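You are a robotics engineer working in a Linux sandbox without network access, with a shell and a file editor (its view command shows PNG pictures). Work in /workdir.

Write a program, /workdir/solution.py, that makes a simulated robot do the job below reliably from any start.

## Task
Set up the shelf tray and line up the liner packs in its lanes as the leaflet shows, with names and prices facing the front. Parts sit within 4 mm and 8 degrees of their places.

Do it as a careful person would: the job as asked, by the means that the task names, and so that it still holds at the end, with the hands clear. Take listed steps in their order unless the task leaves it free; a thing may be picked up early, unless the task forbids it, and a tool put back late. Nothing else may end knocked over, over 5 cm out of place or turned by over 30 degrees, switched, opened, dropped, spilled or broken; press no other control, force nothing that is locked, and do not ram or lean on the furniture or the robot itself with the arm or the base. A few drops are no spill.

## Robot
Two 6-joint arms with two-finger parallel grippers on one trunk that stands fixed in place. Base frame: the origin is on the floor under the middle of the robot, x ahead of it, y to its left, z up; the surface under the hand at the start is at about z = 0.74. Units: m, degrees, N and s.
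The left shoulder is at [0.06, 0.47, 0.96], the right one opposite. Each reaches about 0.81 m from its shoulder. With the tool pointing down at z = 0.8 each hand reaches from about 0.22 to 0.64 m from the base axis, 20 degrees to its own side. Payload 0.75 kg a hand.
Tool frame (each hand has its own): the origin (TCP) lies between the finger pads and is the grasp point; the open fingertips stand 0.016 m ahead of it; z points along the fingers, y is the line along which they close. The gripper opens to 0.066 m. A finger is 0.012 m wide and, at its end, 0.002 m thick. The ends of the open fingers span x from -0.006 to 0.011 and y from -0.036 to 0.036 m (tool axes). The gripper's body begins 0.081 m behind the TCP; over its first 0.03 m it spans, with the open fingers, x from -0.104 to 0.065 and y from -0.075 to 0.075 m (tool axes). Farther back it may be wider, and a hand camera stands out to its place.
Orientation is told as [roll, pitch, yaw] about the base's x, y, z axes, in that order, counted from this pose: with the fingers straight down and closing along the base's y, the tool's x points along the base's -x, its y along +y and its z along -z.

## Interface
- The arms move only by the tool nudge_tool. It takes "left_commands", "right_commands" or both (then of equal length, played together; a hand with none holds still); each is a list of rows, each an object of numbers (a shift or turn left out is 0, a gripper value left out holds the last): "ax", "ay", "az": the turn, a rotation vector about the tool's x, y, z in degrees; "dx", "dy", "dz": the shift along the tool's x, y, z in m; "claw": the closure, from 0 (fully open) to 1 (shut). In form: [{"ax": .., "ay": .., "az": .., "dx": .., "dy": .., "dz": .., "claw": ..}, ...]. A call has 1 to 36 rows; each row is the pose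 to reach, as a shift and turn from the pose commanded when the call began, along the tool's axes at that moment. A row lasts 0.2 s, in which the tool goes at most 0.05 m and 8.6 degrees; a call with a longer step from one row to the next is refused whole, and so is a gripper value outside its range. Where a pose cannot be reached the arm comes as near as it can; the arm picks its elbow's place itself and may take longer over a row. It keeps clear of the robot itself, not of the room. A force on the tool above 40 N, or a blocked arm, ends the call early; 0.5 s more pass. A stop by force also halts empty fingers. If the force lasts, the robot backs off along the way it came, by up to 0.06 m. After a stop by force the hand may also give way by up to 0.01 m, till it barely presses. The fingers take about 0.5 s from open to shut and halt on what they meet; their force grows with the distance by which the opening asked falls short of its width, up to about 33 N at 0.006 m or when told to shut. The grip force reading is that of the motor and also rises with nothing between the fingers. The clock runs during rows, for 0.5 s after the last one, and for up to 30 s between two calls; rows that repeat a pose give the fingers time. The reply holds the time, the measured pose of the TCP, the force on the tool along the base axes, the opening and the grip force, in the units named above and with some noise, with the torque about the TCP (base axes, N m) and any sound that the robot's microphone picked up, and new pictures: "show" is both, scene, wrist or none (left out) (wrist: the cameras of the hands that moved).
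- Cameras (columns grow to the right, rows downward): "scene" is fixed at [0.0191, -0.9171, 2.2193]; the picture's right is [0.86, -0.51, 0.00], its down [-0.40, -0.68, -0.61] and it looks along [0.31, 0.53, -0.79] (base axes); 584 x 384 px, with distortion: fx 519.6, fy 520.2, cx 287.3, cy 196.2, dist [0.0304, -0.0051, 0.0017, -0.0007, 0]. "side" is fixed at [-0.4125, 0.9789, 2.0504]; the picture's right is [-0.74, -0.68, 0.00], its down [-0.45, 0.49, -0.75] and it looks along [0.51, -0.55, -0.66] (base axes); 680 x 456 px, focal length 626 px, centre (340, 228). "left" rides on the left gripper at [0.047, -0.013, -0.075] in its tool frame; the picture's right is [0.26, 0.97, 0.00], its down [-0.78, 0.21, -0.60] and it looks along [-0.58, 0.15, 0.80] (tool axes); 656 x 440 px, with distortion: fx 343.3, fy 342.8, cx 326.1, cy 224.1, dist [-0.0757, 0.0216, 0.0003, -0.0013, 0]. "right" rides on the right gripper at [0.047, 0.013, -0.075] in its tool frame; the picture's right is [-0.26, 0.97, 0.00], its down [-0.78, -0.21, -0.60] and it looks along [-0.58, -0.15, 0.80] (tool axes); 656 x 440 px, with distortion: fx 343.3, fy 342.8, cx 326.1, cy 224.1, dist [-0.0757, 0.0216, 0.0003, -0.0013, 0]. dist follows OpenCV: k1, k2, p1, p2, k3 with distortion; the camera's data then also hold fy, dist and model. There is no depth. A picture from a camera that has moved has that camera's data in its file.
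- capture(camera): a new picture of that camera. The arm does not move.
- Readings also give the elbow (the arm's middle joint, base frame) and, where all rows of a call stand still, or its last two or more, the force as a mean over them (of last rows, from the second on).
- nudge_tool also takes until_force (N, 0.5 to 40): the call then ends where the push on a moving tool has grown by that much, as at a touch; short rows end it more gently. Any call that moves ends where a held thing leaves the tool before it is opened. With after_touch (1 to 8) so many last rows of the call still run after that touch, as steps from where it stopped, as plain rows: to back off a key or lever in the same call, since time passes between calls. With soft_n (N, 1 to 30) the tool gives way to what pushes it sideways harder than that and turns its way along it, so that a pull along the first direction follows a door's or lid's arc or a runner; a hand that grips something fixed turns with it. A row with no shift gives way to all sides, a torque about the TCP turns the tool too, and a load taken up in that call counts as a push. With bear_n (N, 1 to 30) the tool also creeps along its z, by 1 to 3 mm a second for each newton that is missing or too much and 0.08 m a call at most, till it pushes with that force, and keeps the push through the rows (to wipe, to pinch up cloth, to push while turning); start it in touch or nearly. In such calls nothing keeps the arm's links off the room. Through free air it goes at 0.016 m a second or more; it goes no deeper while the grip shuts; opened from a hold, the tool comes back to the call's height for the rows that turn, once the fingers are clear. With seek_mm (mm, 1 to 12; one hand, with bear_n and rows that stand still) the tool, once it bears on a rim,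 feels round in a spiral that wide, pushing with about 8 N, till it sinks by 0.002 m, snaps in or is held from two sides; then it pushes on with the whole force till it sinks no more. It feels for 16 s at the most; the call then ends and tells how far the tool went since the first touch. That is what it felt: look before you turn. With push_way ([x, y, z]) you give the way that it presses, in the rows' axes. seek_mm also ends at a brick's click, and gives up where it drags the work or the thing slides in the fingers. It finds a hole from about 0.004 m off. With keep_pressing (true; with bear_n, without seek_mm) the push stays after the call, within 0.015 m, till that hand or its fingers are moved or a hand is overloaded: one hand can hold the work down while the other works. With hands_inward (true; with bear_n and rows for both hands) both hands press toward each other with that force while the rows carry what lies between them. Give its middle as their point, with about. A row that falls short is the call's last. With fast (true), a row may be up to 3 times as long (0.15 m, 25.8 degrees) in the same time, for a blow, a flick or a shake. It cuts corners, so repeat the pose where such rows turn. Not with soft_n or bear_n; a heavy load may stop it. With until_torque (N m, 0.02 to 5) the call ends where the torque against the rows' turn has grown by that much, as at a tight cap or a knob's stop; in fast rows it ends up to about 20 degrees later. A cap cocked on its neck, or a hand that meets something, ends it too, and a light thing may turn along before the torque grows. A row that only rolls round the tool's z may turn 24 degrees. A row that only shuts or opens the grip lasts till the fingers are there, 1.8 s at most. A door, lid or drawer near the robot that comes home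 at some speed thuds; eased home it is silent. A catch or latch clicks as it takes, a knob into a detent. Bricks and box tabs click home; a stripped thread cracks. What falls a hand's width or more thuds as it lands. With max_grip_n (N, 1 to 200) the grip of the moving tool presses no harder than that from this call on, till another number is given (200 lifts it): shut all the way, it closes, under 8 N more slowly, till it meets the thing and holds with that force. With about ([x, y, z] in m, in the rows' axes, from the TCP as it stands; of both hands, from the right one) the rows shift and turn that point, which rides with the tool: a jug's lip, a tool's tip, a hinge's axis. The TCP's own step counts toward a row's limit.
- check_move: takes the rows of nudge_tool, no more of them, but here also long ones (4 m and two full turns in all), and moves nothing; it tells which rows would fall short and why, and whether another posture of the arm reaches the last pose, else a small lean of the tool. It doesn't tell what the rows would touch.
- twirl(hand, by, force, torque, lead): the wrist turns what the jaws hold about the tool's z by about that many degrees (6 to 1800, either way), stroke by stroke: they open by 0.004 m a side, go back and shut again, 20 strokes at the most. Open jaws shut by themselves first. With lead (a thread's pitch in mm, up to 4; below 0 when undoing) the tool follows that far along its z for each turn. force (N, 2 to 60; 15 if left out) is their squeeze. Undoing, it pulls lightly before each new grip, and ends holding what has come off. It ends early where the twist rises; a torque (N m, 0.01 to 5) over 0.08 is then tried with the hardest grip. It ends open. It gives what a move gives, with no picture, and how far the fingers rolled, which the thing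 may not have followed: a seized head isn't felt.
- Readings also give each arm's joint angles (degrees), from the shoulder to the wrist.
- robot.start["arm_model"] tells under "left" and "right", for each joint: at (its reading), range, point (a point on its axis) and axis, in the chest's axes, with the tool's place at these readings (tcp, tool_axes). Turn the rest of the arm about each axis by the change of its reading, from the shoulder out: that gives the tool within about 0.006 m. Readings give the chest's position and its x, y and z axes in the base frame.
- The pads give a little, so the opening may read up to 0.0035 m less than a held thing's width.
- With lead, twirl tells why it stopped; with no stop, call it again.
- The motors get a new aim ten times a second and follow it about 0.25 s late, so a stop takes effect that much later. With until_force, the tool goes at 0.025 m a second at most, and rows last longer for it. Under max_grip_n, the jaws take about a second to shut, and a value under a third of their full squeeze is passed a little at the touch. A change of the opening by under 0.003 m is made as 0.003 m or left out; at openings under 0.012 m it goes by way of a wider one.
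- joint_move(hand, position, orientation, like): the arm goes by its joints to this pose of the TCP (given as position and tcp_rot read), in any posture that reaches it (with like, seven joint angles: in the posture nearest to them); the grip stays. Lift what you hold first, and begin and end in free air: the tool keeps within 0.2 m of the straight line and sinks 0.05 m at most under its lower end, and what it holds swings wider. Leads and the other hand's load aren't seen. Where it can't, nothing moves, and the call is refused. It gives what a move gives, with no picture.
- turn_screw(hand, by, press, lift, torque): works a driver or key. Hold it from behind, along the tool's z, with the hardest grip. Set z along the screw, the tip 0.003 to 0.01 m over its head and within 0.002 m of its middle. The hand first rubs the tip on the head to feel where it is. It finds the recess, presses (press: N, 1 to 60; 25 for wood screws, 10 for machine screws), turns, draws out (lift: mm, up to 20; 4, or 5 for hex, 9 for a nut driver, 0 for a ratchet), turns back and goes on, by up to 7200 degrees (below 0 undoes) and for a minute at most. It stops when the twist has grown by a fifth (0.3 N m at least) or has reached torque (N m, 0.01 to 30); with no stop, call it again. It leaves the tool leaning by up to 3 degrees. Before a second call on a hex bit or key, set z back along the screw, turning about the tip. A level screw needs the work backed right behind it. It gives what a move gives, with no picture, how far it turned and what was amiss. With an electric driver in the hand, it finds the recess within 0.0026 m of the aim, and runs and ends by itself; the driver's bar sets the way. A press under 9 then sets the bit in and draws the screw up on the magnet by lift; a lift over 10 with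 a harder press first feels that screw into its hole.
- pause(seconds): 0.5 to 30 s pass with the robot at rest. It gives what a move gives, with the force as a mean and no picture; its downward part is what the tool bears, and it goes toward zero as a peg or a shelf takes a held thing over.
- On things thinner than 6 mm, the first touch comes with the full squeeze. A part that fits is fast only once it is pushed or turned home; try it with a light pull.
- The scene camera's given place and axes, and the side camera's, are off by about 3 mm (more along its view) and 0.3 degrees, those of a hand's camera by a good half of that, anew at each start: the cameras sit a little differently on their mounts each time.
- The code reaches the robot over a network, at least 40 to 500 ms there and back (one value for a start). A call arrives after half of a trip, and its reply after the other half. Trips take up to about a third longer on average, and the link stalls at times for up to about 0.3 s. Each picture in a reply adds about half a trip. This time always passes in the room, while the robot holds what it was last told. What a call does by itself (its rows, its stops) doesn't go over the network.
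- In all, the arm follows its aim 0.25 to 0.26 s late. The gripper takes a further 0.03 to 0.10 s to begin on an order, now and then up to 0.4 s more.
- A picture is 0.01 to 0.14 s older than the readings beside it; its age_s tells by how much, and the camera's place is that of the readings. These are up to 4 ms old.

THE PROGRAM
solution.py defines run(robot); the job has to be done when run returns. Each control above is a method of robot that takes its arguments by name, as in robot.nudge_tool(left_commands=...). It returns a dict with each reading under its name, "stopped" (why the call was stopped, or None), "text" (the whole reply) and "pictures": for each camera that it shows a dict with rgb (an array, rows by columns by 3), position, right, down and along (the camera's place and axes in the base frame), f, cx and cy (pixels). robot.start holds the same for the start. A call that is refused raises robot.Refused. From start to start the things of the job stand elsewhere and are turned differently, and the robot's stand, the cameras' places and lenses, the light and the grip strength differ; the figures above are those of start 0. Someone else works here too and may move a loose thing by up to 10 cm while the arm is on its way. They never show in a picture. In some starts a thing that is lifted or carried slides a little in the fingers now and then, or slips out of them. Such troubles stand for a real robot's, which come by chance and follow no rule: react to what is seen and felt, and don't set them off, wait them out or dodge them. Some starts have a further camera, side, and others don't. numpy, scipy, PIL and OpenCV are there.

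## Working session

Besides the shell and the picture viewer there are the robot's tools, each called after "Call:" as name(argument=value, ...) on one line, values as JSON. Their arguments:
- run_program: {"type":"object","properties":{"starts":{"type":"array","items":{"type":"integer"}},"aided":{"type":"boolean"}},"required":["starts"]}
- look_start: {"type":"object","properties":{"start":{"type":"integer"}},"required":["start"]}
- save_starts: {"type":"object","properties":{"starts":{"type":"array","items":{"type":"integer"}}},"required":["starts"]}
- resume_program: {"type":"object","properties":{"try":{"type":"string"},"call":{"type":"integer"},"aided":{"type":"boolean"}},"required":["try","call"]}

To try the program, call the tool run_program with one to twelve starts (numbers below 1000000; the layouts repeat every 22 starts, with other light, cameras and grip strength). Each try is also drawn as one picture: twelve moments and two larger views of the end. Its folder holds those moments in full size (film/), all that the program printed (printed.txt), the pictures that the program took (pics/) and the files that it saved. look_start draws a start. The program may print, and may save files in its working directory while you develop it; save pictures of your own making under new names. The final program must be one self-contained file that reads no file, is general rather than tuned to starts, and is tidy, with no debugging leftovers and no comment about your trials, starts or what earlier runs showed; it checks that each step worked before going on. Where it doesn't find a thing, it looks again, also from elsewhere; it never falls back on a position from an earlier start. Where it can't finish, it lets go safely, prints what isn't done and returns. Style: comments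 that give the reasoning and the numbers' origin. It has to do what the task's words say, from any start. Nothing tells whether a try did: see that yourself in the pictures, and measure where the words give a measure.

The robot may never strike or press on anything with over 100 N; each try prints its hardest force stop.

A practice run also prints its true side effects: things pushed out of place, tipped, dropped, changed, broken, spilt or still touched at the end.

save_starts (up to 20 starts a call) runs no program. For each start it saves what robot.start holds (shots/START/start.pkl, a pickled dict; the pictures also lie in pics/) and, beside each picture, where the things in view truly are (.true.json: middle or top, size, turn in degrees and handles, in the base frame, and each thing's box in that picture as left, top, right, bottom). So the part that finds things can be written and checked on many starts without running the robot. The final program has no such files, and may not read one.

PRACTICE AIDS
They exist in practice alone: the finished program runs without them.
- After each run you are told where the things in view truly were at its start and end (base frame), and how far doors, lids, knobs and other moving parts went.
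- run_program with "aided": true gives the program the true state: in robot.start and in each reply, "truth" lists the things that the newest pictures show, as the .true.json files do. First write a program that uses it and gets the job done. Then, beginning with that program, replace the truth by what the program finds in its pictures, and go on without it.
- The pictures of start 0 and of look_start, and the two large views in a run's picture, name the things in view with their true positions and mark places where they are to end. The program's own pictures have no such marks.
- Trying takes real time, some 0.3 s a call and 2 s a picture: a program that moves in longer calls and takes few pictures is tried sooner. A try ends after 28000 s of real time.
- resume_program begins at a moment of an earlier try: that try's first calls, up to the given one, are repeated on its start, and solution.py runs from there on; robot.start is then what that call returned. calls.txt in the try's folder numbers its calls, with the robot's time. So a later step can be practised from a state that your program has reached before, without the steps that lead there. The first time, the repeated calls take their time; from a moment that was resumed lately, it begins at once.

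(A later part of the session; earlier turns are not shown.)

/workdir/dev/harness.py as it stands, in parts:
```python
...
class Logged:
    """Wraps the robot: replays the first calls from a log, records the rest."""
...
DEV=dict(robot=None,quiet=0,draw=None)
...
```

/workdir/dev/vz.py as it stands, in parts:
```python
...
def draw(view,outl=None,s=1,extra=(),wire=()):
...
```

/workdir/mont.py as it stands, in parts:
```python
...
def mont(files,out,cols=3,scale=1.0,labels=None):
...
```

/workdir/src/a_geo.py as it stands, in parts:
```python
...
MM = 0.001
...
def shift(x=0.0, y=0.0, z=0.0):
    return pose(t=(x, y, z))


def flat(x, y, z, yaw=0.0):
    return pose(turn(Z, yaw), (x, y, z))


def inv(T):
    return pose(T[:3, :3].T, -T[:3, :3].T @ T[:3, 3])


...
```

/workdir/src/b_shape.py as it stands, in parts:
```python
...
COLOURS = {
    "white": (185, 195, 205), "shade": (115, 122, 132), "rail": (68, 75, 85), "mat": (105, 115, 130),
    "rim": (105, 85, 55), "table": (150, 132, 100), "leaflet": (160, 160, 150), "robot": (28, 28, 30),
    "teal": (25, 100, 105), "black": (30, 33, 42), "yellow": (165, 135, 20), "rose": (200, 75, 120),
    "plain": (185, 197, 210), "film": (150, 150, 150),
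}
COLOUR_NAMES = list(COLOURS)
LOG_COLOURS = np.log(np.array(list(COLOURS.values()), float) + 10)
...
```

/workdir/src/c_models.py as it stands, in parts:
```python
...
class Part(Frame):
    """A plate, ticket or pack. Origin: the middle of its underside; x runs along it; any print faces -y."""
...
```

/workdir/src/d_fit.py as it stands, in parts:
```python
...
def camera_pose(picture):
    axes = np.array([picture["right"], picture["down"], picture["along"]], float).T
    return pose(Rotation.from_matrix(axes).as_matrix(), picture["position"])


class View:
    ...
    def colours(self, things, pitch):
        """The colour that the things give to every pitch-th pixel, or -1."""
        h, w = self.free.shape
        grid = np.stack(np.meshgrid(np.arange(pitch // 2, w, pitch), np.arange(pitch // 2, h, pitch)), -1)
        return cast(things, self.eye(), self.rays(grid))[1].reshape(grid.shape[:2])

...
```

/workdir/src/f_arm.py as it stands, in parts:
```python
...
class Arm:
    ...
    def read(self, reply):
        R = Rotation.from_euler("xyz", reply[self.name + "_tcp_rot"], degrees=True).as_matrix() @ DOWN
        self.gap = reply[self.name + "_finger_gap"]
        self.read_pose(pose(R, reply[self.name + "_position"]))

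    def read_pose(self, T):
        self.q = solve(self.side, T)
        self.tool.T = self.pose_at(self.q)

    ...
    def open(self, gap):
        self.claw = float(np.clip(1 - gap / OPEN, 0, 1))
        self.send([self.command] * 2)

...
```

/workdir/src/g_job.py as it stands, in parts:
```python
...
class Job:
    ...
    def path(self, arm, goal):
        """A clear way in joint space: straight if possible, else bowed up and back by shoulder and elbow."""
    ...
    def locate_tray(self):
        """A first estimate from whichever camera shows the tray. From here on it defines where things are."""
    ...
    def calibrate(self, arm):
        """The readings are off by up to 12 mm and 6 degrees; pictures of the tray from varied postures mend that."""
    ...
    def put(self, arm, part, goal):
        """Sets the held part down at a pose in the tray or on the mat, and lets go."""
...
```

Call:
run_program(starts=[0], aided=true)

```text
start 0: the program ran to its end; ended at 466 s after 153 calls; force stops 1, the hardest at 40 N; side effects: none; picture: runs/009_start0/film.png
truly, at the start (base frame, m): lane divider middle [0.588, -0.11, 0.769], turned -90.0 degrees; lane divider middle [0.588, -0.16, 0.769], turned -90.0 degrees; lane divider middle [0.588, -0.21, 0.769], turned -90.0 degrees; tall back plate middle [0.588, -0.263, 0.783], turned 0.0 degrees; low front fence middle [0.588, -0.32, 0.767], turned 0.0 degrees; plain liner pack middle [0.641, 0.423, 0.778], turned -109.0 degrees; plain liner pack middle [0.658, 0.215, 0.778], turned -86.0 degrees; plain liner pack middle [0.553, 0.32, 0.778], turned -90.0 degrees; plain liner pack middle [0.434, 0.328, 0.778], turned 33.0 degrees; price ticket middle [0.418, -0.26, 0.766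], turned -90.0 degrees; rose liner pack middle [0.658, 0.32, 0.778], turned -96.0 degrees; rose liner pack middle [0.553, 0.425, 0.778], turned -92.0 degrees; rose liner pack middle [0.553, 0.215, 0.778], turned -91.0 degrees; rose liner pack middle [0.448, 0.215, 0.778], turned -96.0 degrees; price ticket middle [0.418, -0.15, 0.766], turned -90.0 degrees; shelf tray middle [0.55, 0.05, 0.757], turned -90.0 degrees
truly, at the end (base frame, m): lane divider middle [0.588, -0.11, 0.769], turned -90.0 degrees; lane divider middle [0.588, -0.16, 0.769], turned -90.0 degrees; lane divider middle [0.588, -0.21, 0.769], turned -90.0 degrees; tall back plate middle [0.588, -0.263, 0.783], turned 0.0 degrees; low front fence middle [0.588, -0.32, 0.767], turned 0.0 degrees; plain liner pack middle [0.641, 0.423, 0.778], turned -109.0 degrees; plain liner pack middle [0.658, 0.215, 0.778], turned -86.0 degrees; plain liner pack middle [0.553, 0.32, 0.778], turned -90.0 degrees; plain liner pack middle [0.434, 0.328, 0.778], turned 33.0 degrees; price ticket middle [0.418, -0.26, 0.766], turned -90.0 degrees; rose liner pack middle [0.658, 0.32, 0.778], turned -96.0 degrees; rose liner pack middle [0.553, 0.425, 0.778], turned -92.0 degrees; rose liner pack middle [0.553, 0.215, 0.778], turned -91.0 degrees; rose liner pack middle [0.448, 0.215, 0.778], turned -96.0 degrees; price ticket middle [0.418, -0.15, 0.766], turned -90.0 degrees; shelf tray middle [0.431, 0.054, 0.757], turned -90.0 degrees
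.5  0.7  0.4  0.1 -0.   0. ] sd [0.1 0.2 0.2 0.1 0.1 0.1]
[116]       line l z 29 miss [-2.7  2.4 -3.4] [ 0.8  0.7 -0.3] F [-6.2, 7.1, 4.6]
[117]       line l z 29 miss [-2.1  2.3 -2.1] [ 0.5  0.4 -0. ] F [-0.5, 0.6, -7.7]
[118]       line l z 29 miss [ 2.8 -2.   4.8] [-0.5 -0.6 -0. ] F [-5.3, 5.0, -7.1]
[119]       line l z 29 miss [ 1.7 -0.7  1.6] [-0.3 -0.4 -0. ] F [5.9, -7.6, 5.1]
[120]       line l z 29 miss [-2.2  2.1 -2.4] [ 0.5  0.3 -0.1] F [-11.8, 13.3, 2.3]
[121]       line l z 9 miss [-0.5  0.  -0.6] [ 0.   0.  -0.1] F [-16.4, 18.6, 4.5]
  !! call 123 stopped: stopped in row 4 (left hand): the force on the tool passed its limit at 40 N (the readings are from after the stop); the commanded pose is now the measured one
[123]       line l z 9 miss [20.3  0.4 -0.3] [-0.  -0.4 -0.8] F [-23.1, 25.9, -0.7]
[126]       line l z 96 miss [ 3.9 -4.3 17.1] [-1.6 -1.5  0. ] F [-4.4, 6.0, -8.1]
[128]     fit tray ok 0.93 n=243 moved [ 0.5  3.2  0.4  0.1 -0.   0. ] sd [0.1 0.2 0.2 0.1 0.1 0.1]
[128] tray off goal by [118.8   2.8   0.4   0.1  -0.   -0.7]
[134]     fit tray ok 0.91 n=241 moved [ 0.   0.5 -0.   0.  -0.  -0. ] sd [0.1 0.2 0.2 0.1 0.1 0.1]
[135]       line l z 29 miss [ 1.9 -0.5 -0.2] [0.1 0.  0.2] F [3.6, -3.1, 5.2]
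[136]       line l z 29 miss [ 0.6 -1.8 -1.2] [-0.  -0.1 -0.2] F [21.5, -22.4, -5.3]
[137]       line l z 29 miss [ 0.5 -1.4  0.2] [-0.2 -0.2 -0.1] F [22.2, -24.5, -4.1]
[138]       line l z 29 miss [-2.1  1.5 -0.2] [ 0.4  0.3 -0.1] F [8.7, -9.9, -6.4]
[139]       line l z 29 miss [ 0.4 -0.5 -0.4] [-0.   0.  -0.1] F [-14.3, 14.8, 3.1]
[140]       line l z 9 miss [ 1.3 -0.5  0.5] [-0.3 -0.3  0.2] F [-0.9, -0.6, 4.9]
[142]       line l z 9 miss [11.2  4.1  0.3] [-0.3 -1.3 -0.7] F [22.3, -17.9, -9.9]
[143]       line l z 9 miss [5.9 4.3 0.6] [ 0.2 -0.3  0.5] F [26.5, -20.0, -9.2]
[144]       line l z 9 miss [2.1 1.5 0.7] [ 0.4 -0.   1. ] F [24.0, -18.3, -9.2]
[145]       line l z 9 miss [1.  0.6 0.8] [0.3 0.1 0.6] F [23.8, -17.3, -8.5]
[146]       line l z 9 miss [-0.  -0.3  0.8] [-0.  -0.1 -0.1] F [19.9, -16.1, -7.1]
[147]       line l z 9 miss [ 2.2 -0.2  0.9] [-0.5 -0.4 -0.1] F [22.2, -17.2, -6.8]
[148]       line l z 9 miss [2.3 0.3 1. ] [-0.3 -0.3 -0.2] F [12.0, 0.7, 2.7]
[151]       line l z 95 miss [-0.9  2.4 -1.8] [ 0.5  0.1 -0.3] F [-1.8, 4.1, -8.5]
[153]     fit tray ok 0.79 n=238 moved [ 0.2  2.9  1.   0.1 -0.   0.1] sd [0.1 0.2 0.2 0.1 0.1 0.1]
[153] tray off goal by [ 2.6  2.7  1.   0.1 -0.  -0.1]
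calls 153 time 465.5 cpu 89
```

```bash
cd /workdir && cat runs/009_start0/printed.txt | cut -c1-200 | head -120
```

```text
[3]     fit tray ok 0.96 n=123 moved [-1.2 -3.4 -0.   0.   0.   0. ] sd [0.6 0.6 0.1 0.  0.  0.3]
[3] tray at [540.8  56.6] 0.029064719883779795
[24]     fit fingers ok 0.84 n=225 moved [ 2.6 -1.4 -3.1  0.1  0.  -0. ] sd [0.2 0.1 0.1 0.1 0.1 0. ]
[24]     fit tray ok 0.93 n=445 moved [12.   5.1 -4.3  1.3  1.3  0.3] sd [0.2 0.4 0.2 0.1 0.1 0. ]
[24]     fit tray ok 0.95 n=325 moved [-2.3 -0.8  1.1  0.2 -0.2  0.1] sd [0.7 0.6 0.3 0.1 0.1 0.1]
[24]     fit tray ok 0.93 n=406 moved [-0.9  1.3 -0.9  0.4 -0.1  0.1] sd [0.5 0.5 0.2 0.1 0.1 0.1]
[24]     fit tray ok 0.87 n=266 moved [ 1.7 -2.5 -1.5 -0.1 -0.  -0. ] sd [0.5 0.4 0.4 0.1 0.1 0.1]
[24]     fit tray ok 0.96 n=404 moved [-0.4  0.5  0.9  0.1 -0.1  0.1] sd [0.3 0.3 0.1 0.1 0.1 0.1]
[24]     fit tray ok 0.96 n=243 moved [ 0.  -0.2 -0.4  0.1 -0.1  0.1] sd [0.4 0.5 0.3 0.1 0.1 0.1]
[24]     fit tray ok 0.87 n=335 moved [-0.5 -0.5 -0.6  0.1 -0.1  0. ] sd [0.2 0.3 0.2 0.1 0.1 0. ]
[24]     fit tray ok 0.89 n=319 moved [-0.1  0.  -0.1  0.  -0.   0. ] sd [0.2 0.3 0.1 0.1 0.1 0.1]
[24] calibrated left [ 0.7 -0.5  0.1 -2.3 -0.5  1.9] [-11.3   6.3   0.7] mount [ 2.6 -1.4 -3.1  0.1  0.  -0. ]
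[43]     fit fingers ok 0.86 n=233 moved [ 2.2 -0.9  0.9  0.1 -0.   0. ] sd [0.1 0.1 0.1 0.1 0.1 0. ]
[43]     fit tray ok 0.89 n=364 moved [ -6.  -21.4 -17.4   2.9   1.5  -4.9] sd [0.6 0.7 0.2 0.1 0.1 0.1]
[43]     fit tray ok 0.92 n=355 moved [ 3.4  3.1 -2.4 -0.2  1.3  0.3] sd [0.7 0.6 0.3 0.1 0.1 0.1]
[43]     fit tray ok 0.95 n=389 moved [-0.6 -0.7  0.4  0.   0.1  0. ] sd [0.4 0.3 0.1 0.1 0.1 0.1]
[43]     fit tray ok 0.93 n=321 moved [ 1.3  0.4  0.4 -0.1 -0.4  0. ] sd [0.4 0.5 0.3 0.1 0.1 0.1]
[43]     fit tray ok 0.87 n=299 moved [ 0.3  0.4 -0.3 -0.1 -0.   0.1] sd [0.3 0.4 0.2 0.1 0.1 0.1]
[43]     fit tray ok 0.98 n=229 moved [-0.  -0.3  0.  -0.  -0.  -0. ] sd [0.4 0.3 0.2 0.1 0.1 0. ]
[43]     fit tray ok 0.90 n=195 moved [-0.2  0.3  0.3 -0.  -0.  -0. ] sd [0.3 0.4 0.3 0.1 0.1 0.1]
[43]     fit tray ok 0.95 n=230 moved [ 0.   0.1  0.1 -0.  -0.  -0. ] sd [0.3 0.2 0.2 0.1 0.1 0. ]
[43] calibrated right [ 0.7 -0.5  0.4 -2.4 -2.  -3. ] [-15.3   8.4   1. ] mount [ 2.2 -0.9  0.9  0.1 -0.   0. ]
[45]     fit plain ticket ok 0.87 n=40 moved [-0.3  0.8  0.   3.7 -0.  -0.8] sd [0.8 0.4 0.2 0.6 0.1 0.7]
[45]     fit plain ticket BAD 0.76 n=19 moved [ 3.6  0.7 -0.  -0.5  0.   0.8] sd [1.  1.  0.2 1.5 0.1 0.9]
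[45]     fit plain ticket ok 0.77 n=34 moved [-1.2 -0.9  0.  -0.7  0.  -0.8] sd [3.9 0.2 0.2 0.5 0.1 0.7]
[45]     fit rose ticket BAD 0.00 n=0 moved [0. 0. 0. 0. 0. 0.] sd [4.6 5.2 0.2 2.  0.1 6.8]
[47]     fit plain ticket BAD 0.27 n=13 moved [ 0.6 -6.8 -0.   0.1 -0.   0.6] sd [10.   0.4  0.2  1.1  0.1  1.4]
[47]     fit plain ticket BAD 0.31 n=15 moved [ 0.2  1.4  0.   0.1 -0.   2.4] sd [9.9 0.4 0.2 1.1 0.1 1.3]
[47]     fit plain ticket BAD 0.00 n=0 moved [ 0.  0.  0. -0.  0. -0.] sd [11.5  2.4  0.2  2.   0.1 10.3]
[47]     fit plain ticket BAD 0.04 n=1 moved [-2.3  0.2  0.  -0.1 -0.  -0.4] sd [3.4 2.4 0.2 2.  0.1 5.7]
[47]     fit rose ticket ok 0.77 n=36 moved [-0.3  1.5  0.   0.2 -0.   0.3] sd [0.2 0.6 0.2 1.  0.1 0.7]
[49]     fit rose ticket BAD 0.00 n=0 moved [0. 0. 0. 0. 0. 0.] sd [10.   7.5  0.2  2.   0.1  9.5]
[49]     fit rose ticket BAD 0.00 n=0 moved [0. 0. 0. 0. 0. 0.] sd [10.3  4.3  0.2  2.   0.1  5.7]
[51]     fit plain ticket BAD 0.13 n=5 moved [-0.   0.1  0.  -0.  -0.   2.2] sd [12.9  1.2  0.2  1.8  0.1  2. ]
[51]     fit plain ticket BAD 0.00 n=0 moved [-0.3  0.1  0.  -0.  -0.   0.2] sd [2.7 2.3 0.2 2.  0.1 7. ]
[51]     fit plain ticket BAD 0.04 n=1 moved [-1.4  0.4  0.  -0.1 -0.  -0.2] sd [2.2 2.2 0.2 2.  0.1 3.4]
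[51]     fit rose ticket ok 1.00 n=44 moved [ 1.1 -2.3  0.  -1.3  0.   0.3] sd [0.4 0.3 0.2 0.6 0.1 0.5]
[53]     fit plain ticket BAD 0.65 n=28 moved [ 0.3  1.1 -0.   3.   0.  -6.7] sd [2.5 0.3 0.2 0.7 0.1 0.8]
[53]     fit plain ticket BAD 0.42 n=14 moved [-5.3  0.7 -0.   0.1 -0.  -0.4] sd [1.  0.5 0.2 1.1 0.1 1.1]
[55]     fit plain ticket BAD 0.00 n=0 moved [ 0.   0.  -0.  -0.   0.   1.6] sd [3.5 1.5 0.2 1.9 0.1 3.3]
[55]     fit plain ticket BAD 0.33 n=15 moved [-1.4  5.6 -0.   0.2 -0.  -5.5] sd [1.  0.5 0.2 1.5 0.1 1. ]
[55]     fit plain ticket BAD 0.00 n=0 moved [ 0.  0.  0.  0.  0. -0.] sd [10.8  2.   0.2  2.   0.1  9.9]
[55]     fit plain ticket BAD 0.42 n=21 moved [-0.  -4.   0.   0.9  0.   2.2] sd [6.2 0.4 0.2 0.9 0.1 1.1]
[57]     fit plain ticket BAD 0.69 n=27 moved [-6.8 -0.3  0.   2.9 -0.  -4.3] sd [0.7 0.5 0.2 1.  0.1 1.1]
[57]     fit plain ticket BAD 0.32 n=13 moved [ 1.3  0.6  0.   0.6  0.  -5.5] sd [1.7 0.7 0.2 1.2 0.1 0.9]
[59]     fit plain ticket BAD 0.00 n=0 moved [ 0.  0.  0.  0. -0. -0.] sd [13.7  2.7  0.2  2.   0.1 11.6]
[59]     fit plain ticket BAD 0.00 n=0 moved [0. 0. 0. 0. 0. 0.] sd [5.4 7.3 0.2 2.  0.1 7.8]
[59]     fit rose ticket ok 0.76 n=35 moved [-0.3  2.2  0.   0.8 -0.  -0.8] sd [0.4 0.5 0.2 0.8 0.1 0.6]
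[59]     fit rose ticket BAD 0.00 n=0 moved [0. 0. 0. 0. 0. 0.] sd [4.4 5.8 0.2 2.  0.1 7.5]
[61]     fit plain ticket BAD 0.68 n=30 moved [ -0.5  -1.7   0.    3.2   0.  -12.3] sd [2.1 0.2 0.2 0.6 0.1 0.7]
[63]     fit plain ticket BAD 0.00 n=0 moved [-0.  -0.1  0.   0.   0.   0.5] sd [13.7  2.9  0.2  2.   0.1 10.8]
[63]     fit plain ticket BAD 0.48 n=22 moved [-12.5  -0.6  -0.   -0.2   0.    3.9] sd [1.3 0.8 0.2 1.2 0.1 0.9]
[63]     fit rose ticket BAD 0.00 n=0 moved [0. 0. 0. 0. 0. 0.] sd [7.1 5.  0.2 2.  0.1 8.4]
[65]     fit plain ticket BAD 0.68 n=17 moved [-3.5 -4.7  0.   0.7  0.   6.5] sd [1.  1.3 0.2 1.8 0.1 2.6]
[65]     fit plain ticket BAD 0.41 n=9 moved [ 3.9  1.3 -0.   0.2  0.   1.3] sd [1.2 3.1 0.2 1.8 0.1 8.1]
[65]     fit rose ticket BAD 0.00 n=0 moved [0. 0. 0. 0. 0. 0.] sd [13.7  3.4  0.2  2.   0.1 11.6]
[67]     fit plain ticket BAD 0.28 n=14 moved [ 0.  -0.9 -0.   0.3 -0.   1. ] sd [5.  1.2 0.2 1.8 0.1 1.1]
[69]     fit divider ok 0.84 n=68 moved [-47.9  -2.   -0.   -5.    0.   -1. ] sd [1.1 0.3 0.2 0.5 0.1 0.2]
[69]     fit plain ticket BAD 0.36 n=15 moved [ 0.1  3.7 -0.  -2.3 -0.  -0. ] sd [5.5 1.1 0.2 1.7 0.1 0.9]
[69]     fit rose ticket BAD 0.70 n=23 moved [12.5 -1.   0.  -0.1  0.   5. ] sd [0.8 0.6 0.2 1.1 0.1 0.7]
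[71]     fit plain ticket BAD 0.28 n=11 moved [ 0.   0.8 -0.  -0.   0.   2.2] sd [7.  0.8 0.2 2.  0.1 2.8]
[71]     fit plain ticket BAD 0.04 n=2 moved [ 0.  -0.9  0.   0.2  0.   0.1] sd [8.8 1.7 0.2 1.9 0.1 5.5]
[71]     fit plain ticket BAD 0.00 n=0 moved [-0.   0.6 -0.  -0.1  0.   0.4] sd [11.1  1.3  0.2  1.9  0.1  2.1]
[71]     fit plain ticket BAD 0.00 n=0 moved [-0.   0.1 -0.  -0.  -0.  -0.3] sd [4.7 1.3 0.2 2.  0.1 4.1]
[71]     fit plain ticket BAD 0.00 n=0 moved [-0.   0.2 -0.  -0.  -0.  -2.2] sd [13.   1.7  0.2  2.   0.1  6.8]
[71]     fit plain ticket BAD 0.05 n=3 moved [-0.  -0.7  0.   0.2  0.   2.7] sd [12.9  1.2  0.2  1.8  0.1  1.5]
[71]     fit plain ticket BAD 0.18 n=9 moved [-0.  -3.   0.  -0.2  0.   3. ] sd [4.6 0.5 0.2 1.6 0.1 1.8]
[71]     fit rose ticket ok 0.75 n=33 moved [ 1.4 -2.6  0.  -0.2 -0.   2.9] sd [0.3 0.7 0.2 1.2 0.1 0.9]
[75]     fit plain ticket BAD 0.35 n=14 moved [ 4.4 -6.8  0.   2.8  0.   1. ] sd [1.3 1.1 0.2 1.8 0.1 0.9]
[75]     fit plain ticket BAD 0.08 n=1 moved [-10.3  10.3  -0.   -0.6  -0.   -3.2] sd [10.2  3.6  0.2  2.   0.1 10.2]
[77]     fit plain ticket BAD 0.00 n=0 moved [0. 0. 0. 0. 0. 0.] sd [6.1 6.7 0.2 2.  0.1 8. ]
[77]     fit plain ticket BAD 0.00 n=0 moved [-17.9  -0.8  -0.    0.1  -0.   -9.4] sd [12.6  5.   0.2  2.   0.1 10.9]
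[77]     fit plain ticket BAD 0.07 n=3 moved [-0.9  0.4 -0.  -0.2 -0.   0.1] sd [1.7 1.3 0.2 1.8 0.1 2.8]
[79]     fit plain ticket BAD 0.28 n=8 moved [12.1 -2.1  0.   0.1  0.   5.1] sd [0.9 1.3 0.2 1.9 0.1 2.1]
[81]     fit plain ticket BAD 0.43 n=26 moved [ 0.1  0.2  0.   0.4 -0.   0.2] sd [7.9 0.8 0.2 1.3 0.1 0.7]
[83]     fit plain ticket BAD 0.00 n=0 moved [ 0.  -0.5  0.   0.  -0.  -0.4] sd [6.5 1.2 0.2 2.  0.1 5.2]
[83]     fit plain ticket BAD 0.00 n=0 moved [ 0.2 -0.3  0.   0.1  0.   2.7] sd [1.4 2.3 0.2 2.  0.1 5.7]
[83]     fit plain ticket BAD 0.00 n=0 moved [ 0.1  0.7 -0.  -0.3  0.   0.7] sd [9.9 1.3 0.2 1.8 0.1 3.3]
[83]     fit plain ticket BAD 0.13 n=7 moved [-2.9 -0.1  0.   0.  -0.   1.9] sd [0.5 1.4 0.2 1.9 0.1 2.6]
[85]     fit plain ticket BAD 0.32 n=17 moved [-0.  -1.3  0.   0.2  0.   2.5] sd [9.2 1.  0.2 1.6 0.1 1.4]
[85]     fit plain ticket BAD 0.00 n=0 moved [-0.  -1.9  0.   0.2  0.   1.4] sd [5.8 2.4 0.2 1.9 0.1 5.4]
[85]     fit plain ticket BAD 0.00 n=0 moved [0. 0. 0. 0. 0. 0.] sd [7.4 7.2 0.2 2.  0.1 8.5]
[89]     fit plain ticket BAD 0.67 n=14 moved [-0.   0.3 -0.  -0.   0.   5.6] sd [1.1 1.2 0.2 1.9 0.1 0.4]
[89]     fit plain ticket BAD 0.00 n=0 moved [ 0.  0.  0. -0.  0.  0.] sd [8.8 3.5 0.2 2.  0.1 5.9]
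[89]     fit plain ticket BAD 0.43 n=15 moved [-0.  -0.3  0.   0.1 -0.   1. ] sd [9.9 1.2 0.2 1.8 0.1 1. ]
[89]     fit plain ticket BAD 0.93 n=13 moved [ 0.2 18.  -0.  -1.2  0.   2.1] sd [12.2  1.2  0.2  2.   0.1  0.8]
[91]     fit plain ticket BAD 0.00 n=0 moved [0. 0. 0. 0. 0. 0.] sd [13.7  5.   0.2  2.   0.1 11.5]
[91]     fit plain ticket BAD 0.00 n=0 moved [0. 0. 0. 0. 0. 0.] sd [11.6  6.7  0.2  2.   0.1  5.5]
[95]     fit plain ticket BAD 0.00 n=0 moved [0. 0. 0. 0. 0. 0.] sd [7.6 7.4 0.2 2.  0.1 6.1]
[95]     fit plain ticket BAD 0.59 n=10 moved [ 1.6 -1.6 -0.   0.3  0.  -0.3] sd [2.1 1.7 0.2 1.8 0.1 3.5]
[95]     fit plain ticket BAD 0.00 n=0 moved [0. 0. 0. 0. 0. 0.] sd [6.5 7.  0.2 2.  0.1 6.4]
[95]     fit plain ticket BAD 0.00 n=0 moved [0. 0. 0. 0. 0. 0.] sd [6.8 5.4 0.2 2.  0.1 6.3]
[97]     fit plain ticket BAD 0.24 n=8 moved [ 0.  -1.2  0.   0.1 -0.   0.6] sd [11.3  0.9  0.2  2.   0.1  3.1]
[99]     fit plain ticket BAD 0.31 n=12 moved [ 0.3  1.2 -0.  -0.3  0.   4.2] sd [11.2  1.2  0.2  1.9  0.1  2.1]
[101]     fit plain ticket BAD 0.00 n=0 moved [0. 0. 0. 0. 0. 0.] sd [12.5  4.3  0.2  2.   0.1  5.3]
[103]     fit plain ticket BAD 0.14 n=2 moved [-0.5  0.6  0.  -0.  -0.   0.4] sd [5.7 3.2 0.2 2.  0.1 8.9]
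[107]     fit plain ticket BAD 0.00 n=0 moved [0. 0. 0. 0. 0. 0.] sd [5.8 3.9 0.2 2.  0.1 8. ]
[107]     fit plain ticket BAD 0.00 n=0 moved [0. 0. 0. 0. 0. 0.] sd [5.  8.1 0.2 2.  0.1 7.7]
[107]     fit plain ticket BAD 0.00 n=0 moved [0. 0. 0. 0. 0. 0.] sd [13.3  7.7  0.2  2.   0.1  5.2]
[107]     fit plain ticket BAD 0.00 n=0 moved [0. 0. 0. 0. 0. 0.] sd [9.5 5.7 0.2 2.  0.1 9.3]
[109]     fit plain ticket ok 1.00 n=23 moved [ 3.2  0.7 -0.   1.2 -0.   1. ] sd [0.9 0.3 0.2 1.1 0.1 0.8]
[109] survey -> 10 missing ['back plate', 'divider', 'fence', 'plain ticket']
['rose pack[649,326,748,-96]', 'rose pack[437,220,748,-96]', 'rose pack[543,220,748,-92]', 'plain pack[425,335,748,34]', 'plain pack[543,325,748,-90]', 'plain pack[632,429,748,-109]', 'rose pack[543,4
[115]     fit tray ok 0.92 n=250 moved [-0.5  0.7  0.4  0.1 -0.   0. ] sd [0.1 0.2 0.2 0.1 0.1 0.1]
[116]       line l z 29 miss [-2.7  2.4 -3.4] [ 0.8  0.7 -0.3] F [-6.2, 7.1, 4.6]
[117]       line l z 29 miss [-2.1  2.3 -2.1] [ 0.5  0.4 -0. ] F [-0.5, 0.6, -7.7]
[118]       line l z 29 miss [ 2.8 -2.   4.8] [-0.5 -0.6 -0. ] F [-5.3, 5.0, -7.1]
[119]       line l z 29 miss [ 1.7 -0.7  1.6] [-0.3 -0.4 -0. ] F [5.9, -7.6, 5.1]
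[120]       line l z 29 miss [-2.2  2.1 -2.4] [ 0.5  0.3 -0.1] F [-11.8, 13.3, 2.3]
[121]       line l z 9 miss [-0.5  0.  -0.6] [ 0.   0.  -0.1] F [-16.4, 18.6, 4.5]
  !! call 123 stopped: stopped in row 4 (left hand): the force on the tool passed its limit at 40 N (the readings are from after the stop); the commanded pose is now the measured one
[123]       line l z 9 miss [20.3  0.4 -0.3] [-0.  -0.4 -0.8] F [-23.1, 25.9, -0.7]
[126]       line l z 96 miss [ 3.9 -4.3 17.1] [-1.6 -1.5  0. ] F [-4.4, 6.0, -8.1]
[128]     fit tray ok 0.93 n=243 moved [ 0.5  3.2  0.4  0.1 -0.   0. ] sd [0.1 0.2 0.2 0.1 0.1 0.1]
[128] tray off goal by [118.8   2.8   0.4   0.1  -0.   -0.7]
[134]     fit tray ok 0.91 n=241 moved [ 0.   0.5 -0.   0.  -0.  -0. ] sd [0.1 0.2 0.2 0.1 0.1 0.1]
[135]       line l z 29 miss [ 1.9 -0.5 -0.2] [0.1 0.  0.2] F [3.6, -3.1, 5.2]
[136]       line l z 29 miss [ 0.6 -1.8 -1.2] [-0.  -0.1 -0.2] F [21.5, -22.4, -5.3]
[137]       line l z 29 miss [ 0.5 -1.4  0.2] [-0.2 -0.2 -0.1] F [22.2, -24.5, -4.1]
[138]       line l z 29 miss [-2.1  1.5 -0.2] [ 0.4  0.3 -0.1] F [8.7, -9.9, -6.4]
```

View /workdir/runs/009_start0/film.png

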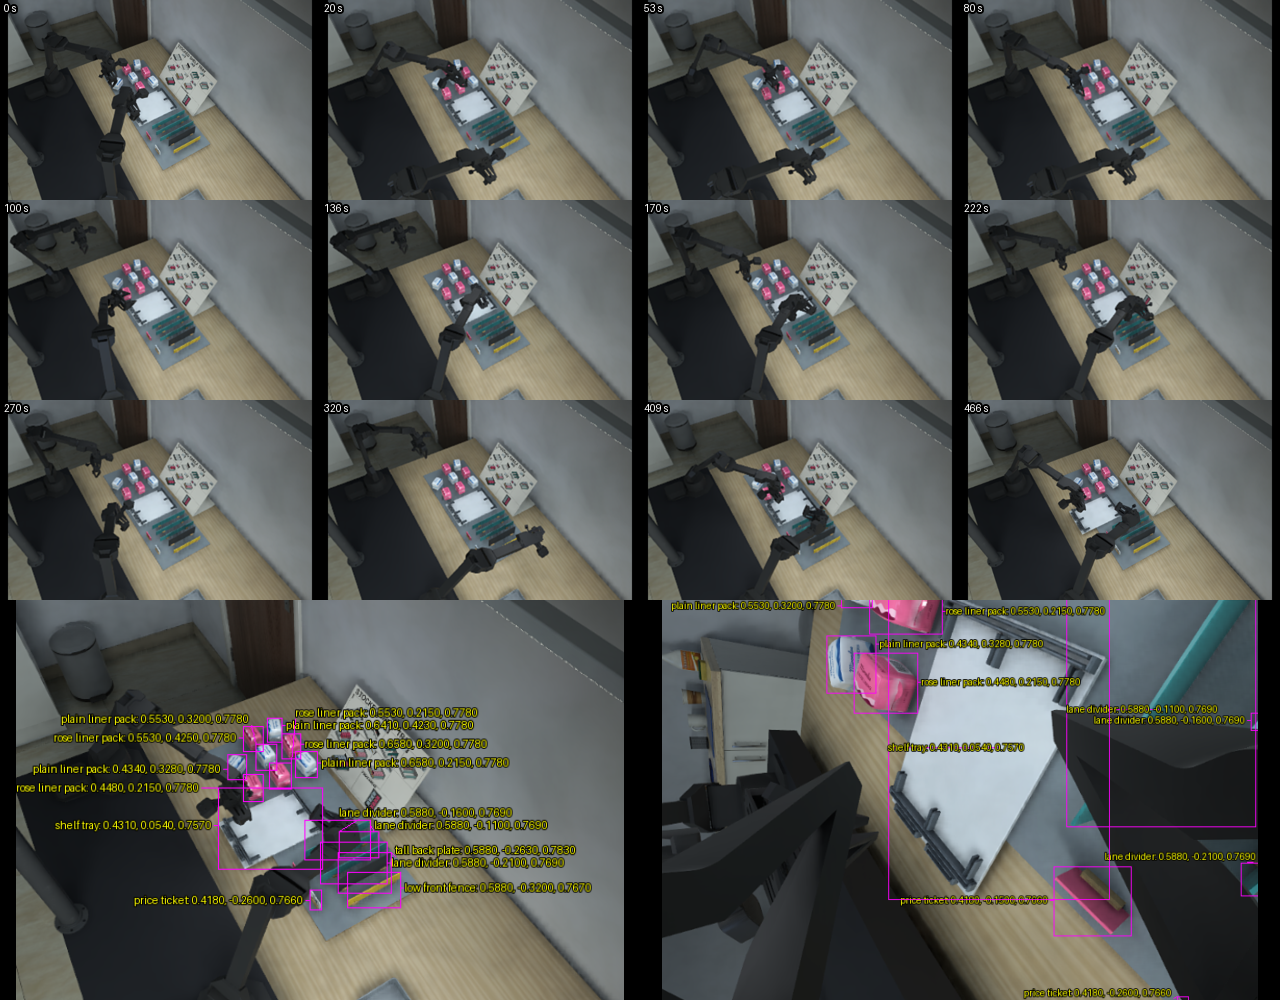

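```bash
cd /workdir && cat mont.py; ls runs/009_start0/pics | grep png | tr '\n' ' '; python3 - <<'E'
import glob,cv2,sys
sys.path.insert(0,'.')
from mont import mont
fs=sorted(glob.glob('runs/009_start0/pics/*_right.png'))
print(len(fs))
ims=[cv2.imread(f) for f in fs[9:21]]
import numpy as np
ims=[cv2.putText(cv2.resize(i,None,fx=.66,fy=.66),f[-13:-4],(5,15),0,.5,(0,255,255)) for i,f in zip(ims,fs[9:21])]
cv2.imwrite('v/a.png',np.vstack([np.hstack(ims[i:i+3]) for i in range(0,12,3)]))
E
```

```text
import sys,cv2,numpy as np
def mont(files,out,cols=3,scale=1.0,labels=None):
    ims=[cv2.imread(f) if isinstance(f,str) else f for f in files]
    ims=[cv2.resize(i,None,fx=scale,fy=scale,interpolation=cv2.INTER_CUBIC if scale>1 else cv2.INTER_AREA) for i in ims]
    H=max(i.shape[0] for i in ims);W=max(i.shape[1] for i in ims)
    rows=(len(ims)+cols-1)//cols
    o=np.zeros((rows*H,cols*W,3),np.uint8)
    for k,i in enumerate(ims):
        r,c=divmod(k,cols);o[r*H:r*H+i.shape[0],c*W:c*W+i.shape[1]]=i
        l=labels[k] if labels else (files[k][-28:] if isinstance(files[k],str) else str(k))
        cv2.putText(o,str(l),(c*W+3,r*H+14),0,0.45,(0,255,255),1)
    cv2.imwrite(out,o)
if __name__=='__main__':
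    mont(sys.argv[4:],sys.argv[1],int(sys.argv[2]),float(sys.argv[3]))
000_left.png 000_right.png 000_scene.png 000_side.png 003_scene.png 006_left.png 010_left.png 013_left.png 018_left.png 024_left.png 028_left.png 031_left.png 034_left.png 039_right.png 041_right.png 044_right.png 048_right.png 052_right.png 055_right.png 057_right.png 060_right.png 062_left.png 065_right.png 068_left.png 070_right.png 073_left.png 075_right.png 078_left.png 080_right.png 083_left.png 085_right.png 088_left.png 090_right.png 093_right.png 095_right.png 098_right.png 100_left.png 102_left.png 105_left.png 107_left.png 109_right.png 112_right.png 114_right.png 116_left.png 119_left.png 121_left.png 123_left.png 126_right.png 128_right.png 130_right.png 133_left.png 135_left.png 137_left.png 139_left.png 147_right.png 161_right.png 168_right.png 188_right.png 28
```

View /workdir/v/a.png

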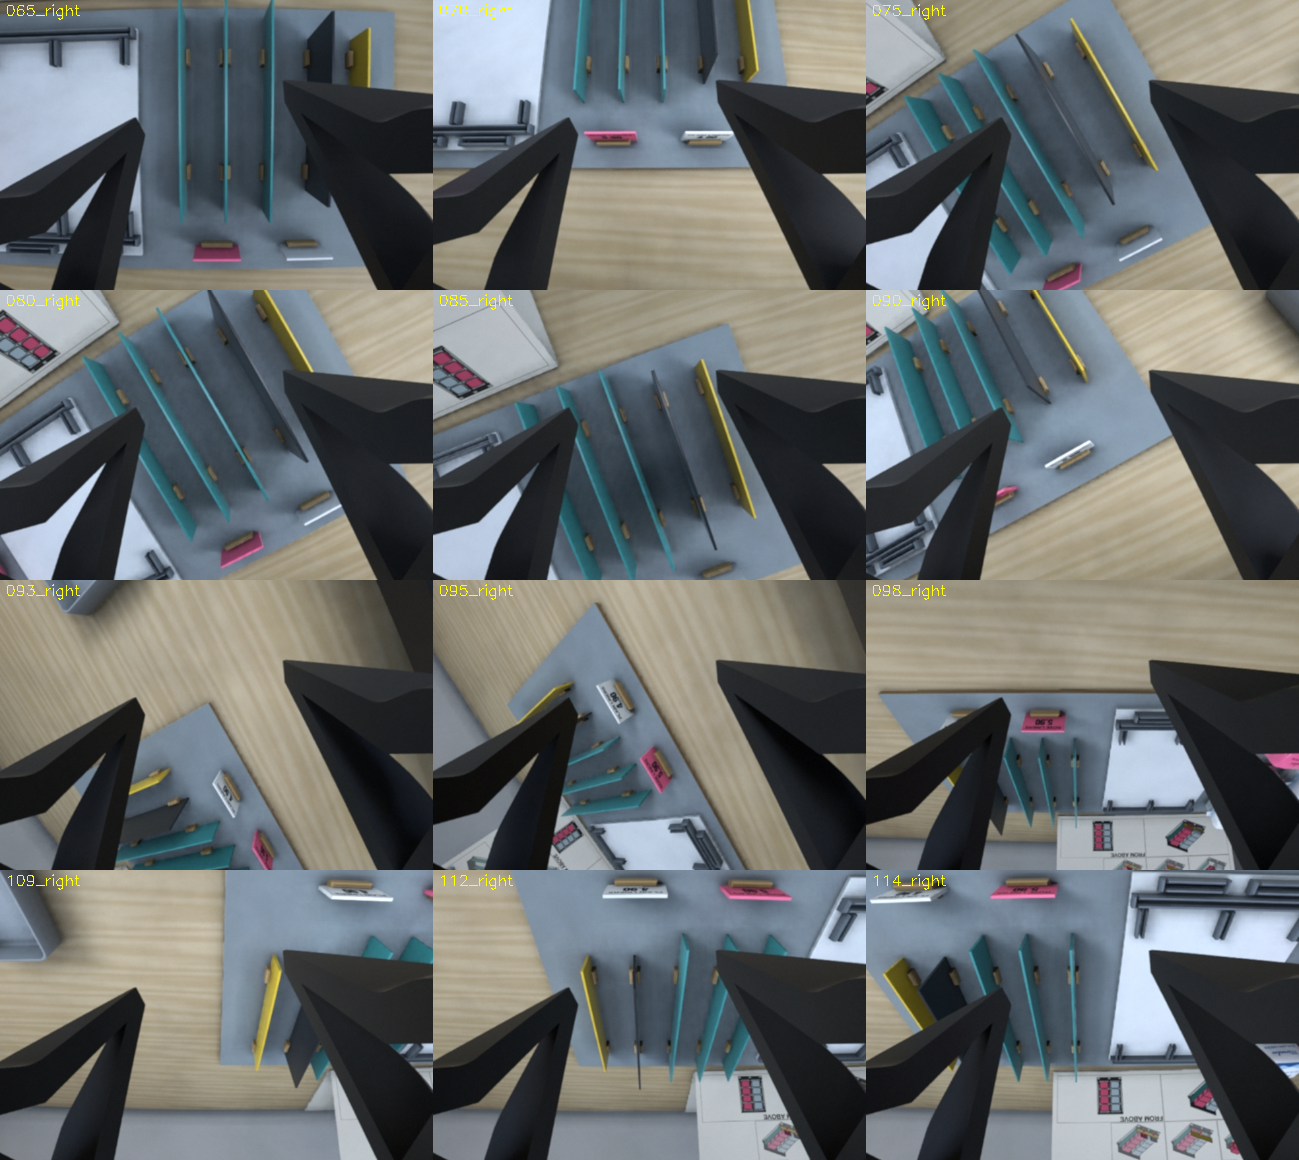

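```bash
cd /workdir && cat > dev/off.py <<'E'
# offline helper: exec src + harness
exec(open('/workdir/dev/vz.py').read())
exec(open('/workdir/dev/harness.py').read())
def load(run): return pickle.load(open(f'/workdir/runs/{run}/log.pkl','rb'))
def thaw(r): return Logged.thaw(None,r)
def calibrated(run):
    """A job after locate_tray and calibration, replayed."""
    r=Logged(None,run,10**6); DEV['robot']=r; DEV['quiet']=10**6
    job=Job(r); job.locate_tray(); job.home=job.tray.T; job.mat.put(job.tray.T@shift(2*MM))
    for a in job.arms: job.calibrate(a)
    return job,r
def views(job,log,a,b):
    for k in range(a,min(b,len(log))):
        n,kw,r=log[k]
        for arm in job.arms:
            if arm.name+'_position' in r: arm.read(r)
        if n=='capture' and kw['camera'] in('left','right'):
            arm=job.arms[kw['camera']=='right']; p=thaw(r)['pictures'][arm.name]
            arm.read_pose(camera_pose(p)@inv(arm.given_mount))
            yield k,arm,arm.view(p)
E
cat > dev/t25.py <<'E'
exec(open('/workdir/dev/off.py').read())
t=time.time();job,r=calibrated('009_start0');print(time.time()-t)
pickle.dump([(a.errors,a.doubt,a.mount) for a in job.arms]+[job.tray.T],open('dev/cal009.pkl','wb'))
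log=load('009_start0');ims=[]
names = ("mat", "table", "rim", "teal", "black", "yellow", "rose", "plain")
for k,arm,view in views(job,log,44,68):
    if arm.name=='left':continue
    scene=job.scene(arm)
    logs = np.log(view.rgb + 10)
    on_mat = view.colours(scene, 8) == COLOUR_NAMES.index("mat")
    print(k,np.exp(np.median(logs[4::8, 4::8][on_mat], 0))-10)
    logs += LOG_COLOURS[COLOUR_NAMES.index("mat")] - np.median(logs[4::8, 4::8][on_mat], 0)
    features = np.array([[1, -1, 0], [0, -1, 1], [0.2, 0.2, 0.2]], np.float32).T
    known = LOG_COLOURS[[COLOUR_NAMES.index(name) for name in names]] @ features
    label = np.argmin([((logs @ features - k.astype(np.float32)) ** 2).sum(2) for k in known], 0)
    ims+=[draw(view,wire=[job.tray]),np.array([COLOURS[n][::-1] for n in names],'uint8')[label]]
mont(ims[:6],'v/a.png',2,1)
E
python3 dev/t25.py
```

```text
4.745313405990601
47 [63.4 77.2 86.9]
51 [ 81.3  98.2 107.3]
55 [ 75.   91.8 101.2]
59 [69.7 84.3 95.1]
63 [64.  81.7 89.8]
67 [ 84.9 103.8 114.2]
```

View /workdir/v/a.png

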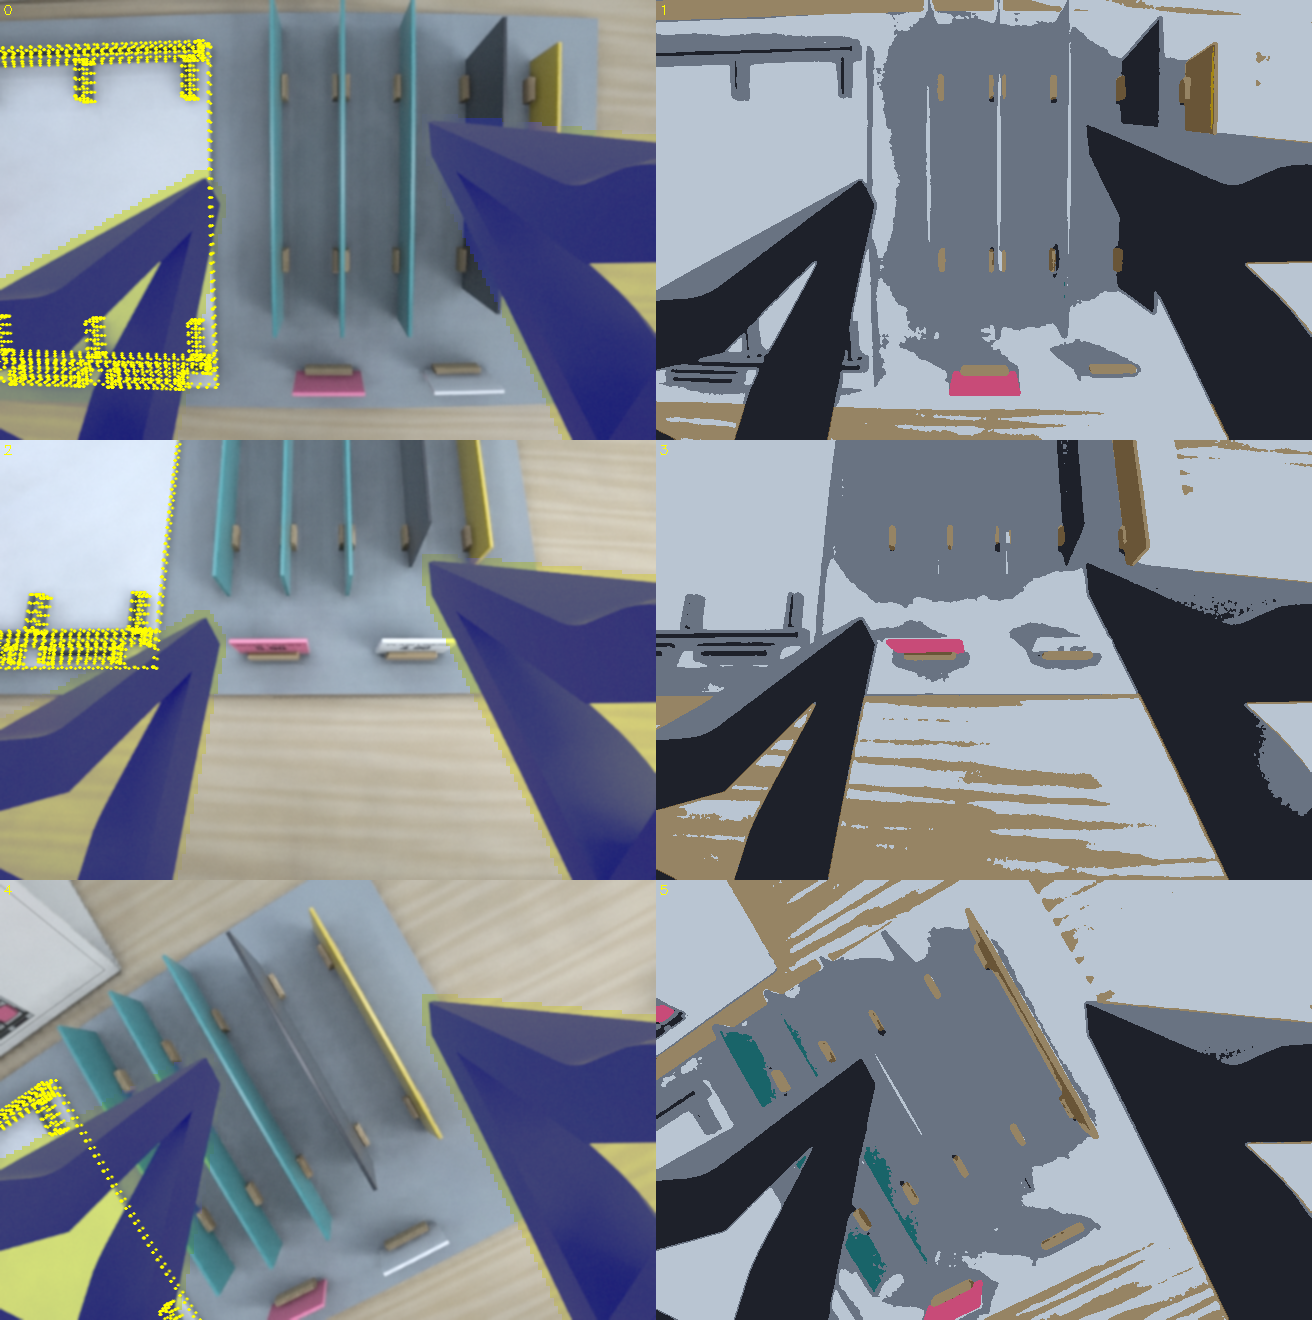

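```bash
cd /workdir && cat >> dev/off.py <<'E'
def true_plates(job):
    T=job.home
    L=[('divider',38,-160,0),('divider',38,-210,0),('divider',38,-260,0),('back plate',38,-313.5,0),('fence',38,-370,0),('rose ticket',-132,-200,-90),('plain ticket',-132,-310,-90)]
    return [Part(k,T@flat(x*MM,y*MM,0,a)) for k,x,y,a in L]
E
cat > dev/t26.py <<'E'
exec(open('/workdir/dev/off.py').read())
job,r=calibrated('009_start0')
log=load('009_start0');P=true_plates(job);S={}
for k,arm,view in views(job,log,4,110):
    scene=job.scene(arm)+P
    lab=view.colours(scene,2); logs=np.log(view.rgb+10)[1::2,1::2]; free=view.free[1::2,1::2]
    m=(lab==COLOUR_NAMES.index('mat'))&free
    if m.sum()<500: continue
    ref=np.median(logs[m],0); hi=np.percentile(logs[m][:,1],75)
    for c in ("mat","table","teal","black","yellow","rose","plain","white","leaflet"):
        mm=cv2.erode(((lab==COLOUR_NAMES.index(c))&free).astype('uint8'),np.ones((2,2)))>0
        if mm.sum()>30:
            d=logs[mm]-ref; S.setdefault(c,[]).append(np.c_[d[:,0]-d[:,1],d[:,2]-d[:,1],logs[mm][:,1]-hi])
for c,v in S.items():
    a=np.concatenate([x[np.random.randint(len(x),size=300)] for x in v])
    print(c,len(v),'R/G',np.percentile(a[:,0],[2,10,50,90,98]),'B/G',np.percentile(a[:,1],[2,10,50,90,98]),'G',np.percentile(a[:,2],[2,10,50,90,98]))
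E
python3 dev/t26.py
```

```text
mat 49 R/G [-0.2 -0.1 -0.   0.6  0.8] B/G [-0.1 -0.1 -0.   0.2  0.3] G [-0.9 -0.5 -0.1  0.1  0.6]
table 49 R/G [-0.   0.   0.1  0.2  0.2] B/G [-0.3 -0.3 -0.3 -0.2 -0. ] G [-0.3 -0.1  0.1  0.3  0.4]
teal 34 R/G [-0.9 -0.8 -0.5 -0.3  0. ] B/G [-0.2 -0.1 -0.  -0.  -0. ] G [-0.9 -0.8 -0.5 -0.1  0.2]
rose 15 R/G [0.1 0.3 0.7 0.8 0.9] B/G [-0.3 -0.1  0.2  0.2  0.3] G [-1.1 -0.9 -0.6 -0.1  0. ]
white 39 R/G [-0.1 -0.1 -0.   0.1  0.6] B/G [-0.1 -0.1 -0.1 -0.   0.1] G [-0.2  0.2  0.5  0.6  0.7]
leaflet 42 R/G [-0.1 -0.1  0.   0.2  0.7] B/G [-0.3 -0.3 -0.1 -0.1  0.1] G [-0.7 -0.3  0.2  0.4  0.5]
black 22 R/G [-0.3 -0.2 -0.   0.1  0.1] B/G [-0.2 -0.1 -0.   0.   0. ] G [-1.7 -1.5 -1.  -0.4 -0.3]
plain 15 R/G [-0.1 -0.   0.1  0.1  0.2] B/G [-0.3 -0.2 -0.1 -0.   0. ] G [-0.6 -0.3  0.1  0.5  0.6]
yellow 16 R/G [0.1 0.1 0.2 0.2 0.2] B/G [-1.2 -1.1 -0.8 -0.5 -0.3] G [-0.9 -0.7 -0.4  0.2  0.3]
```

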